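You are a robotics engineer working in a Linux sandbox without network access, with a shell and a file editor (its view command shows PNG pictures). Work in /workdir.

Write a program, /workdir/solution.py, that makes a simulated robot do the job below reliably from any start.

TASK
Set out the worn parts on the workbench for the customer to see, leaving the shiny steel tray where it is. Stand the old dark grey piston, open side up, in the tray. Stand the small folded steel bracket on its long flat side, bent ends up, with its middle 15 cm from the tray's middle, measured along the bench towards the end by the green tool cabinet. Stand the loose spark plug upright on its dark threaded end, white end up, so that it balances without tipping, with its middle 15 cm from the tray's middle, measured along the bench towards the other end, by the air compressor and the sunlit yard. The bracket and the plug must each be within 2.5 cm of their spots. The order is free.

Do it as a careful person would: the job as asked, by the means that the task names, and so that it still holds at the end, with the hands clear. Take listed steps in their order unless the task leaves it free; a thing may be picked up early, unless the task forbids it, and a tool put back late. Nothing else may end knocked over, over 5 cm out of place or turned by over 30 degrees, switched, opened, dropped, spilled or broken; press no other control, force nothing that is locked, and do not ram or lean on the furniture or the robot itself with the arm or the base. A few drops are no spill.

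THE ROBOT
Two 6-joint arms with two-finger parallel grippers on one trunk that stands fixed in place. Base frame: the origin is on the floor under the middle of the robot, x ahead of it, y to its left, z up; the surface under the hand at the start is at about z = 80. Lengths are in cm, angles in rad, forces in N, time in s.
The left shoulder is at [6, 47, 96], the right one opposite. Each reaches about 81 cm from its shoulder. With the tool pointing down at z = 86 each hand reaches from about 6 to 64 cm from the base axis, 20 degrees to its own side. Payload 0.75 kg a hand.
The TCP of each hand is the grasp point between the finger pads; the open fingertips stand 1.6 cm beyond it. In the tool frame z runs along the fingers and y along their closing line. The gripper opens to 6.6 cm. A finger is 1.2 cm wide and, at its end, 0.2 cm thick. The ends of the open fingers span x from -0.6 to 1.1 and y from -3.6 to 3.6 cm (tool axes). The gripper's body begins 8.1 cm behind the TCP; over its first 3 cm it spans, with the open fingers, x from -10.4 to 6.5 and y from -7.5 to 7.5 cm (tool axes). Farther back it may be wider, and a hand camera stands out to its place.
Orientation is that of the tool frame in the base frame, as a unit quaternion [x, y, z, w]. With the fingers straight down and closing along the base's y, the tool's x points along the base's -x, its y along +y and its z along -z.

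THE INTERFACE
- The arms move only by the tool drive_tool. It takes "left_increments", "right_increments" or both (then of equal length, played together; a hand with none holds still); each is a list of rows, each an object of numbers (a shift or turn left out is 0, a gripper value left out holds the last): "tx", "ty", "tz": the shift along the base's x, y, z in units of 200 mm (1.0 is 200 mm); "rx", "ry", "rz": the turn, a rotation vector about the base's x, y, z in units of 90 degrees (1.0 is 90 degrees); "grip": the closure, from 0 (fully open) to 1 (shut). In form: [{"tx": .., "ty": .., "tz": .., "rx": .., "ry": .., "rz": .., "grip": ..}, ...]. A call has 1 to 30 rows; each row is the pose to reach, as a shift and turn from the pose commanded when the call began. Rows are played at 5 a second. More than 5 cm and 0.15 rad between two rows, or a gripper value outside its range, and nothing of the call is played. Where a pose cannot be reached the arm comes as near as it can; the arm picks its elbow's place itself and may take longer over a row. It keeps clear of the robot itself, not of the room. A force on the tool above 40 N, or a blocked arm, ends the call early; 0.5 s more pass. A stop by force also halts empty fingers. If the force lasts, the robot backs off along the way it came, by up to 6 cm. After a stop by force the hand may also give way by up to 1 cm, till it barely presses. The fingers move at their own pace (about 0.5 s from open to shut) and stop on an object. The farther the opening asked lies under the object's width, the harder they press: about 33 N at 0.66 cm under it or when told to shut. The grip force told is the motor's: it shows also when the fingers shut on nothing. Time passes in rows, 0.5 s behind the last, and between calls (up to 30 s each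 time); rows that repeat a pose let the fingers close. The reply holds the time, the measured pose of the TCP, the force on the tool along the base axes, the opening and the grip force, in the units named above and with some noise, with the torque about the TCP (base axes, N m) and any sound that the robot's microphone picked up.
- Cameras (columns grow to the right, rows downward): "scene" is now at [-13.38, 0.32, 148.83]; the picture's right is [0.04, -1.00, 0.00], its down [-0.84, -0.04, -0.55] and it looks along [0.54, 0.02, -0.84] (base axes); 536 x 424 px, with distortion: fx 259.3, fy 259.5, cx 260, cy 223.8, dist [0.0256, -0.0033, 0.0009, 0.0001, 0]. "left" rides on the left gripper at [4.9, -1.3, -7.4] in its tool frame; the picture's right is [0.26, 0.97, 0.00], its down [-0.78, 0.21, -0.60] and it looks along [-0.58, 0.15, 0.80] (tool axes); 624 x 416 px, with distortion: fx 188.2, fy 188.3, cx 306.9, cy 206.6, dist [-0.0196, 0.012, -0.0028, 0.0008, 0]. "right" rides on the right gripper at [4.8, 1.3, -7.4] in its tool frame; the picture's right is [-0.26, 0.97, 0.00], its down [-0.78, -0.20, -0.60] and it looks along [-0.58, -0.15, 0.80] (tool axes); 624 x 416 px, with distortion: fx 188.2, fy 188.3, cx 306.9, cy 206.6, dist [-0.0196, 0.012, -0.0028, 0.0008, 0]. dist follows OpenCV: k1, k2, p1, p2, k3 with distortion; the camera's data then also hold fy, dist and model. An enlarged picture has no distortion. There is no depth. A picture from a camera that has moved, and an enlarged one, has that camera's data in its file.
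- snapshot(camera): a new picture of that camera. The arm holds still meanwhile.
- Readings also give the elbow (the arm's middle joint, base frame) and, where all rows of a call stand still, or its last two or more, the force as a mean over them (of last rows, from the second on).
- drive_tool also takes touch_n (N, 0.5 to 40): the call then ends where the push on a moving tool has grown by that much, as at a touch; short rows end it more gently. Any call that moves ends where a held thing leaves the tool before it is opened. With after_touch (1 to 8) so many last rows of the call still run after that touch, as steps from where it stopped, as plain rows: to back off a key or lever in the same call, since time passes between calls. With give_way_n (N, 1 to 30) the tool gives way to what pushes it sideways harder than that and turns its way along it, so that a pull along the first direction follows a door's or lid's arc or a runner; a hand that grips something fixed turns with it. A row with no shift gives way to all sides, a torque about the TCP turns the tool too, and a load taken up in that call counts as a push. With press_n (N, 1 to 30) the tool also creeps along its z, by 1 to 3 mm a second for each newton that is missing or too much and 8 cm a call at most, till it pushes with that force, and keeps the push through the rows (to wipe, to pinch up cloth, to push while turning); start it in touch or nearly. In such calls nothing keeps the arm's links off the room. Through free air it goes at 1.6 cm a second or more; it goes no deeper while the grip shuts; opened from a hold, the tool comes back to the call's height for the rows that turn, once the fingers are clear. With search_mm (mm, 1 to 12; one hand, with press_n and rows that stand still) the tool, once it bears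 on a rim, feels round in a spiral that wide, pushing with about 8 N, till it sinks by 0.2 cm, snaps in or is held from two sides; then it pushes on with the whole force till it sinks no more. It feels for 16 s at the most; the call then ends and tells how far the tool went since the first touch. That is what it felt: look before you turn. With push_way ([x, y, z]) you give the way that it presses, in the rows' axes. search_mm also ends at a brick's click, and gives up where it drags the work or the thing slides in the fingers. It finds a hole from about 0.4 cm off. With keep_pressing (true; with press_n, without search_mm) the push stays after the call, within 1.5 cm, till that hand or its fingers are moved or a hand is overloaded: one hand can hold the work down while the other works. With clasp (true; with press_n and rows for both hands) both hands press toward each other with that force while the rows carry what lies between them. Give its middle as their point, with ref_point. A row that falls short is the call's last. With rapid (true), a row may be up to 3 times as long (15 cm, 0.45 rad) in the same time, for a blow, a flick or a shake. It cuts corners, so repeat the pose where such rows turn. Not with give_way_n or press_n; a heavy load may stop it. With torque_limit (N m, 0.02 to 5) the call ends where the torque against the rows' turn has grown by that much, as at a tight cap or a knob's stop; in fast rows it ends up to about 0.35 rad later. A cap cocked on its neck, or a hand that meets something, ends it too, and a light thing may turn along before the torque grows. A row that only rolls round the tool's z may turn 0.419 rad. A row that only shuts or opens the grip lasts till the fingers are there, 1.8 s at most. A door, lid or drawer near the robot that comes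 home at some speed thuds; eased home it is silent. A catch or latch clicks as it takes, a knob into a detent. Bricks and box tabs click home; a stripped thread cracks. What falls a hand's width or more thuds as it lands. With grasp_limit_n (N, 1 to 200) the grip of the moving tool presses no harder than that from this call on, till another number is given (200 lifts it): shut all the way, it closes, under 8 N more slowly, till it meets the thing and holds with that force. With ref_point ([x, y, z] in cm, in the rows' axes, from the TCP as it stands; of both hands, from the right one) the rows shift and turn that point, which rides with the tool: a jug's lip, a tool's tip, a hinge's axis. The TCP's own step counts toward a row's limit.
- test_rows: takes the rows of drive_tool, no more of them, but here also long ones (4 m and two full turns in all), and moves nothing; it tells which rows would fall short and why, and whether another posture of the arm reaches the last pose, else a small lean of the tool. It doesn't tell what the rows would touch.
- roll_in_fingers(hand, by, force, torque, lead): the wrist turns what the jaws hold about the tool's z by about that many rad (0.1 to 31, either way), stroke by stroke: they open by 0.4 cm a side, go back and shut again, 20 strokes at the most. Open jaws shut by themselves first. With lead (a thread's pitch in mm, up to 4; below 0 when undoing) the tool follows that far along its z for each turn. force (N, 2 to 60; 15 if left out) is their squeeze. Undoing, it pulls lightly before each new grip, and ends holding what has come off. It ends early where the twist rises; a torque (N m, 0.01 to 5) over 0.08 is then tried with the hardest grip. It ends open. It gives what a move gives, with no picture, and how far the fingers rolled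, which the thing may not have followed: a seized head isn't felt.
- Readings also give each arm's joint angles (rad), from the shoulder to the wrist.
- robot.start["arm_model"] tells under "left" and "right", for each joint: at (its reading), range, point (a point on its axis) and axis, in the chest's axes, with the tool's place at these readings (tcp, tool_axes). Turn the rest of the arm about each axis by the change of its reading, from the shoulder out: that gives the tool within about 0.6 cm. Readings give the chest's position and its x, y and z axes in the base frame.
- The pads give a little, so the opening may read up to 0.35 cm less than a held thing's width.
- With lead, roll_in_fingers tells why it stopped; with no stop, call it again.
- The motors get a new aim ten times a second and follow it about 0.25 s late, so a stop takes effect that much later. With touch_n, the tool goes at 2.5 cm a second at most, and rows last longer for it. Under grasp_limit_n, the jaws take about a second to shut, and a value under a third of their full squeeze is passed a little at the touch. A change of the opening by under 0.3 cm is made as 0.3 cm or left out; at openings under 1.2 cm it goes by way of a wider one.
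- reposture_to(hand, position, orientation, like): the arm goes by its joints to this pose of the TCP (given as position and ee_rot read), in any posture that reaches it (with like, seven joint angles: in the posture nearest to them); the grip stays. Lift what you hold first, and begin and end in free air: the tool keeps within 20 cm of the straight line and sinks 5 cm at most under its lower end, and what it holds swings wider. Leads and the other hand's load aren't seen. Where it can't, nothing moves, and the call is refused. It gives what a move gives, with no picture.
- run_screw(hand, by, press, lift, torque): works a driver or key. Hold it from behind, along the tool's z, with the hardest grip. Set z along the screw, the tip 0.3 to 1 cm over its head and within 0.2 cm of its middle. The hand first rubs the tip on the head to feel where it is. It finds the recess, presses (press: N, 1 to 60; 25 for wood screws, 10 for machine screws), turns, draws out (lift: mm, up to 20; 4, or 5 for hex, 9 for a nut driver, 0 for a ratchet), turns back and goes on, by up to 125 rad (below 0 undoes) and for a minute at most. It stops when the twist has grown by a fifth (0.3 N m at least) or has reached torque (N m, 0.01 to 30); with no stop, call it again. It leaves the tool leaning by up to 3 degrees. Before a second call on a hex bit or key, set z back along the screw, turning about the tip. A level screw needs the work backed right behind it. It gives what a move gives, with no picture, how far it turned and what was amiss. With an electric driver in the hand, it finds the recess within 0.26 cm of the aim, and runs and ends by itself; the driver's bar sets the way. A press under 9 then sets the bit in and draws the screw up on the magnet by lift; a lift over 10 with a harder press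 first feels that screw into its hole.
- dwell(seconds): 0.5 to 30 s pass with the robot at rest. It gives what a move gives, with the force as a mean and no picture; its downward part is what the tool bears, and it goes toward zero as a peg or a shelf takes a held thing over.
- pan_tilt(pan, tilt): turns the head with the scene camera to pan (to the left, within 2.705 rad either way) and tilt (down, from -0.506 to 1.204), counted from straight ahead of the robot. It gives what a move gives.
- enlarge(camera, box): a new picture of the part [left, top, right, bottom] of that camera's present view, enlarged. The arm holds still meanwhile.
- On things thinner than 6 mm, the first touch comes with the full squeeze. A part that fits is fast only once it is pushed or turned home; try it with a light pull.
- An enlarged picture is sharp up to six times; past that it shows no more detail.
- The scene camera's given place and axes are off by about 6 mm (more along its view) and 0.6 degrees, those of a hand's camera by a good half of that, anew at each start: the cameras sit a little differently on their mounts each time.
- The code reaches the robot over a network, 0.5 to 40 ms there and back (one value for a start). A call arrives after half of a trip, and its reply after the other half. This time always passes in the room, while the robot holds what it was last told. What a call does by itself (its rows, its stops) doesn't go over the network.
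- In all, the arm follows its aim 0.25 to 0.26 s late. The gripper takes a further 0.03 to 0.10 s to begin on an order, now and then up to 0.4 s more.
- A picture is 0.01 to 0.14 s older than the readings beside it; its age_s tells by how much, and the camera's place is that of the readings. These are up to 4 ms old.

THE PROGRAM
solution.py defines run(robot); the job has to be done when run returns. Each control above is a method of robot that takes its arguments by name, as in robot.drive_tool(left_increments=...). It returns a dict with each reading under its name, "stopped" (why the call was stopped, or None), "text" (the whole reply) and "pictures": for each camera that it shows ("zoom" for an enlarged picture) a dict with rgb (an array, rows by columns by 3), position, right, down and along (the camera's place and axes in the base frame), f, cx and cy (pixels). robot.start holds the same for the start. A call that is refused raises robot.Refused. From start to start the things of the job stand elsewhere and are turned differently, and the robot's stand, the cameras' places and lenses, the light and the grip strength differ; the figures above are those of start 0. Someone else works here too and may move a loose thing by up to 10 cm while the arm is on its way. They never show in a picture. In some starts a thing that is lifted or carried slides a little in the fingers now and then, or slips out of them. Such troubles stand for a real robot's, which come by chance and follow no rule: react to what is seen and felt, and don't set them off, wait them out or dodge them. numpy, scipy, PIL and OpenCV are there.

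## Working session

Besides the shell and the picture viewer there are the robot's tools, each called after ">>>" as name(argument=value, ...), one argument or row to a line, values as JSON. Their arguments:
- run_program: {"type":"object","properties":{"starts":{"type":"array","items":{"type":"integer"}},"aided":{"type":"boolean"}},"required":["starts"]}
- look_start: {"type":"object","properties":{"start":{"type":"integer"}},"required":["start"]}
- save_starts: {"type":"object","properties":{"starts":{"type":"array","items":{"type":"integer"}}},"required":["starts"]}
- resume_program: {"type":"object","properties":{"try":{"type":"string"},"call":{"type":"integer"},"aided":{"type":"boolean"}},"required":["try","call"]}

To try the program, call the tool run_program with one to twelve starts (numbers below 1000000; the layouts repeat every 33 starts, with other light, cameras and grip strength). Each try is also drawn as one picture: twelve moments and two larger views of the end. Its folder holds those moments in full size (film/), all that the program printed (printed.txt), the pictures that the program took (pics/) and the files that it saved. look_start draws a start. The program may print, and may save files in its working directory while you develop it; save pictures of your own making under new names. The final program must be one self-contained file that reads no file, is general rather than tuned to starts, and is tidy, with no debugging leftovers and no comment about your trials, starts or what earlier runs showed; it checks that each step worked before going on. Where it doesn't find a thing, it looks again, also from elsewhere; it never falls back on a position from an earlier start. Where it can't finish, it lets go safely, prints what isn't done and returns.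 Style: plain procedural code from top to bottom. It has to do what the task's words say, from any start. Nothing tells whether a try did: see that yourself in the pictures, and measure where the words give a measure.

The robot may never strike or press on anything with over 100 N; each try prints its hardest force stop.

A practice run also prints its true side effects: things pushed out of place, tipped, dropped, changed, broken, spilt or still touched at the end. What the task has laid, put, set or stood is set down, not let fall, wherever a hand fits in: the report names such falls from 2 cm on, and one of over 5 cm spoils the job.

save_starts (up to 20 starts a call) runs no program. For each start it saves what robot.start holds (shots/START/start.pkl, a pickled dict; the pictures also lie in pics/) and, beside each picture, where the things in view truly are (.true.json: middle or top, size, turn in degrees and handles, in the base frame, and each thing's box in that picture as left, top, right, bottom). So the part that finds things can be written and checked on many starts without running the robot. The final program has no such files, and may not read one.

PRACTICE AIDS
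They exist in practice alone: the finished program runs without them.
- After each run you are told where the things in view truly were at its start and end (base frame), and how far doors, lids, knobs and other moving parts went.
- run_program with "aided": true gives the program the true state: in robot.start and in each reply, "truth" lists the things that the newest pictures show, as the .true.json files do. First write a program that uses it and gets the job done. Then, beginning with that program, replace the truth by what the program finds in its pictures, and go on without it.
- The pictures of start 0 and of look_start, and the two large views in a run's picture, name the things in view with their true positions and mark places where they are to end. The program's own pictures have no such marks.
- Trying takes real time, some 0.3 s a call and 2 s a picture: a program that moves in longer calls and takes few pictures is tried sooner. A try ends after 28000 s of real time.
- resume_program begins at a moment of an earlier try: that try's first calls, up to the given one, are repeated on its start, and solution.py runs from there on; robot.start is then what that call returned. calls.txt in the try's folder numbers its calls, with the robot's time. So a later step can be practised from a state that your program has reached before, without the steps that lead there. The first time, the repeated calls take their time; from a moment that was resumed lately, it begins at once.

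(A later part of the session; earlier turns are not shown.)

View /workdir/m.png

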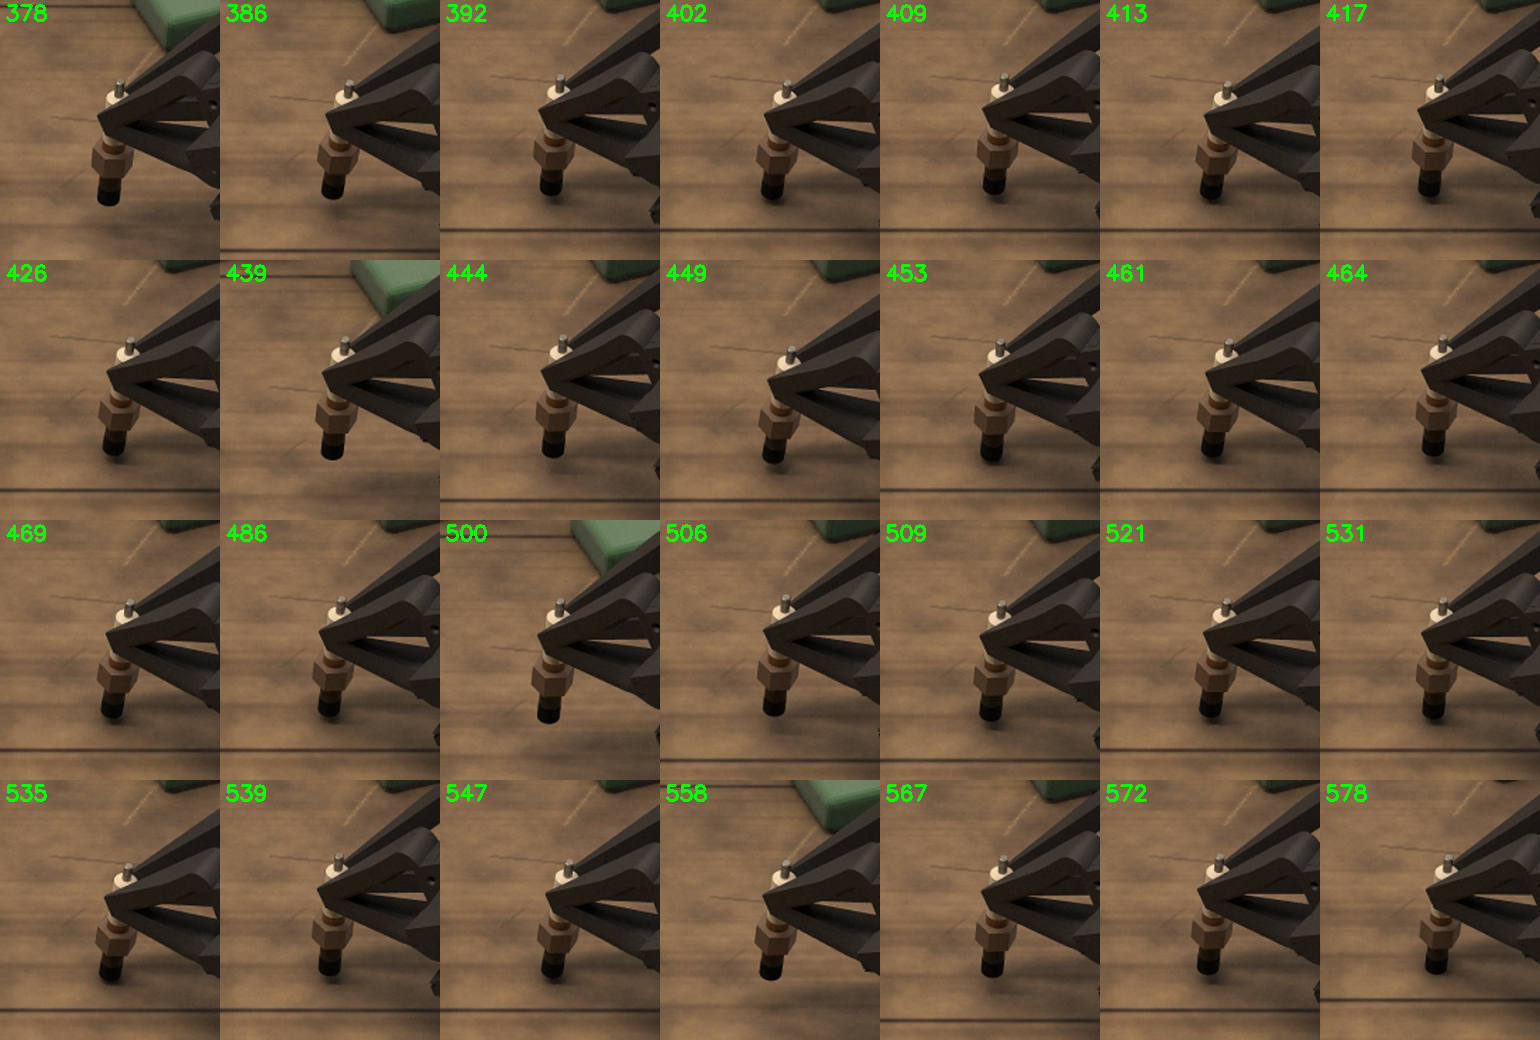

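```bash
cd /workdir && md5sum solution.py final_041.py && wc -l solution.py && python -m py_compile solution.py && echo compiled && grep -nE "#D|open\(|pickle|truth|imwrite|np\.(save|load)" solution.py; ls -d runs/* | tail -30; sed -n 1,25p solution.py
```

```text
8336f7a27c2b997a15de6d5d0a6c3e1f  solution.py
8336f7a27c2b997a15de6d5d0a6c3e1f  final_041.py
1071 solution.py
compiled
runs/040_start114
runs/040_start116
runs/040_start118
runs/040_start120
runs/040_start126
runs/040_start128
runs/041_start134
runs/041_start135
runs/041_start136
runs/041_start137
runs/041_start138
runs/041_start139
runs/041_start140
runs/041_start141
runs/041_start142
runs/041_start143
runs/041_start144
runs/041_start145
runs/042_start146
runs/042_start147
runs/042_start148
runs/042_start149
runs/042_start150
runs/042_start151
runs/042_start152
runs/042_start153
runs/042_start154
runs/042_start155
runs/042_start156
runs/042_start157
"""Set out a piston, a bracket and a spark plug on the workbench.

The head camera maps the bench and finds the parts by their outlines. The arms' readings are too coarse for
such small parts, so each hand finds its true pose by matching the bench's grain and stains in its own
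camera against that map. All lengths are in cm, in the frame of the map; poses are 4 x 4 matrices.
"""
from collections import namedtuple
from functools import lru_cache
from itertools import product

import cv2
import numpy as np
from numpy.linalg import inv, norm
from scipy.ndimage import map_coordinates
from scipy.optimize import least_squares, minimize
from scipy.spatial.transform import Rotation

PARTS = ("piston", "bracket", "plug")       # the plug last, as it is the easiest to knock over
BENCH = 80.0
TRAY_FLOOR = BENCH + 0.4
SPACING = 15.0                              # from the tray's middle to the bracket's and the plug's
UP = np.array([0.0, 0.0, 1.0])
CELL = 0.1                                  # size of a pixel of the map
MAP_CORNER = np.array([14.0, -54.0])
MAP_SIZE = (720, 1040)
```

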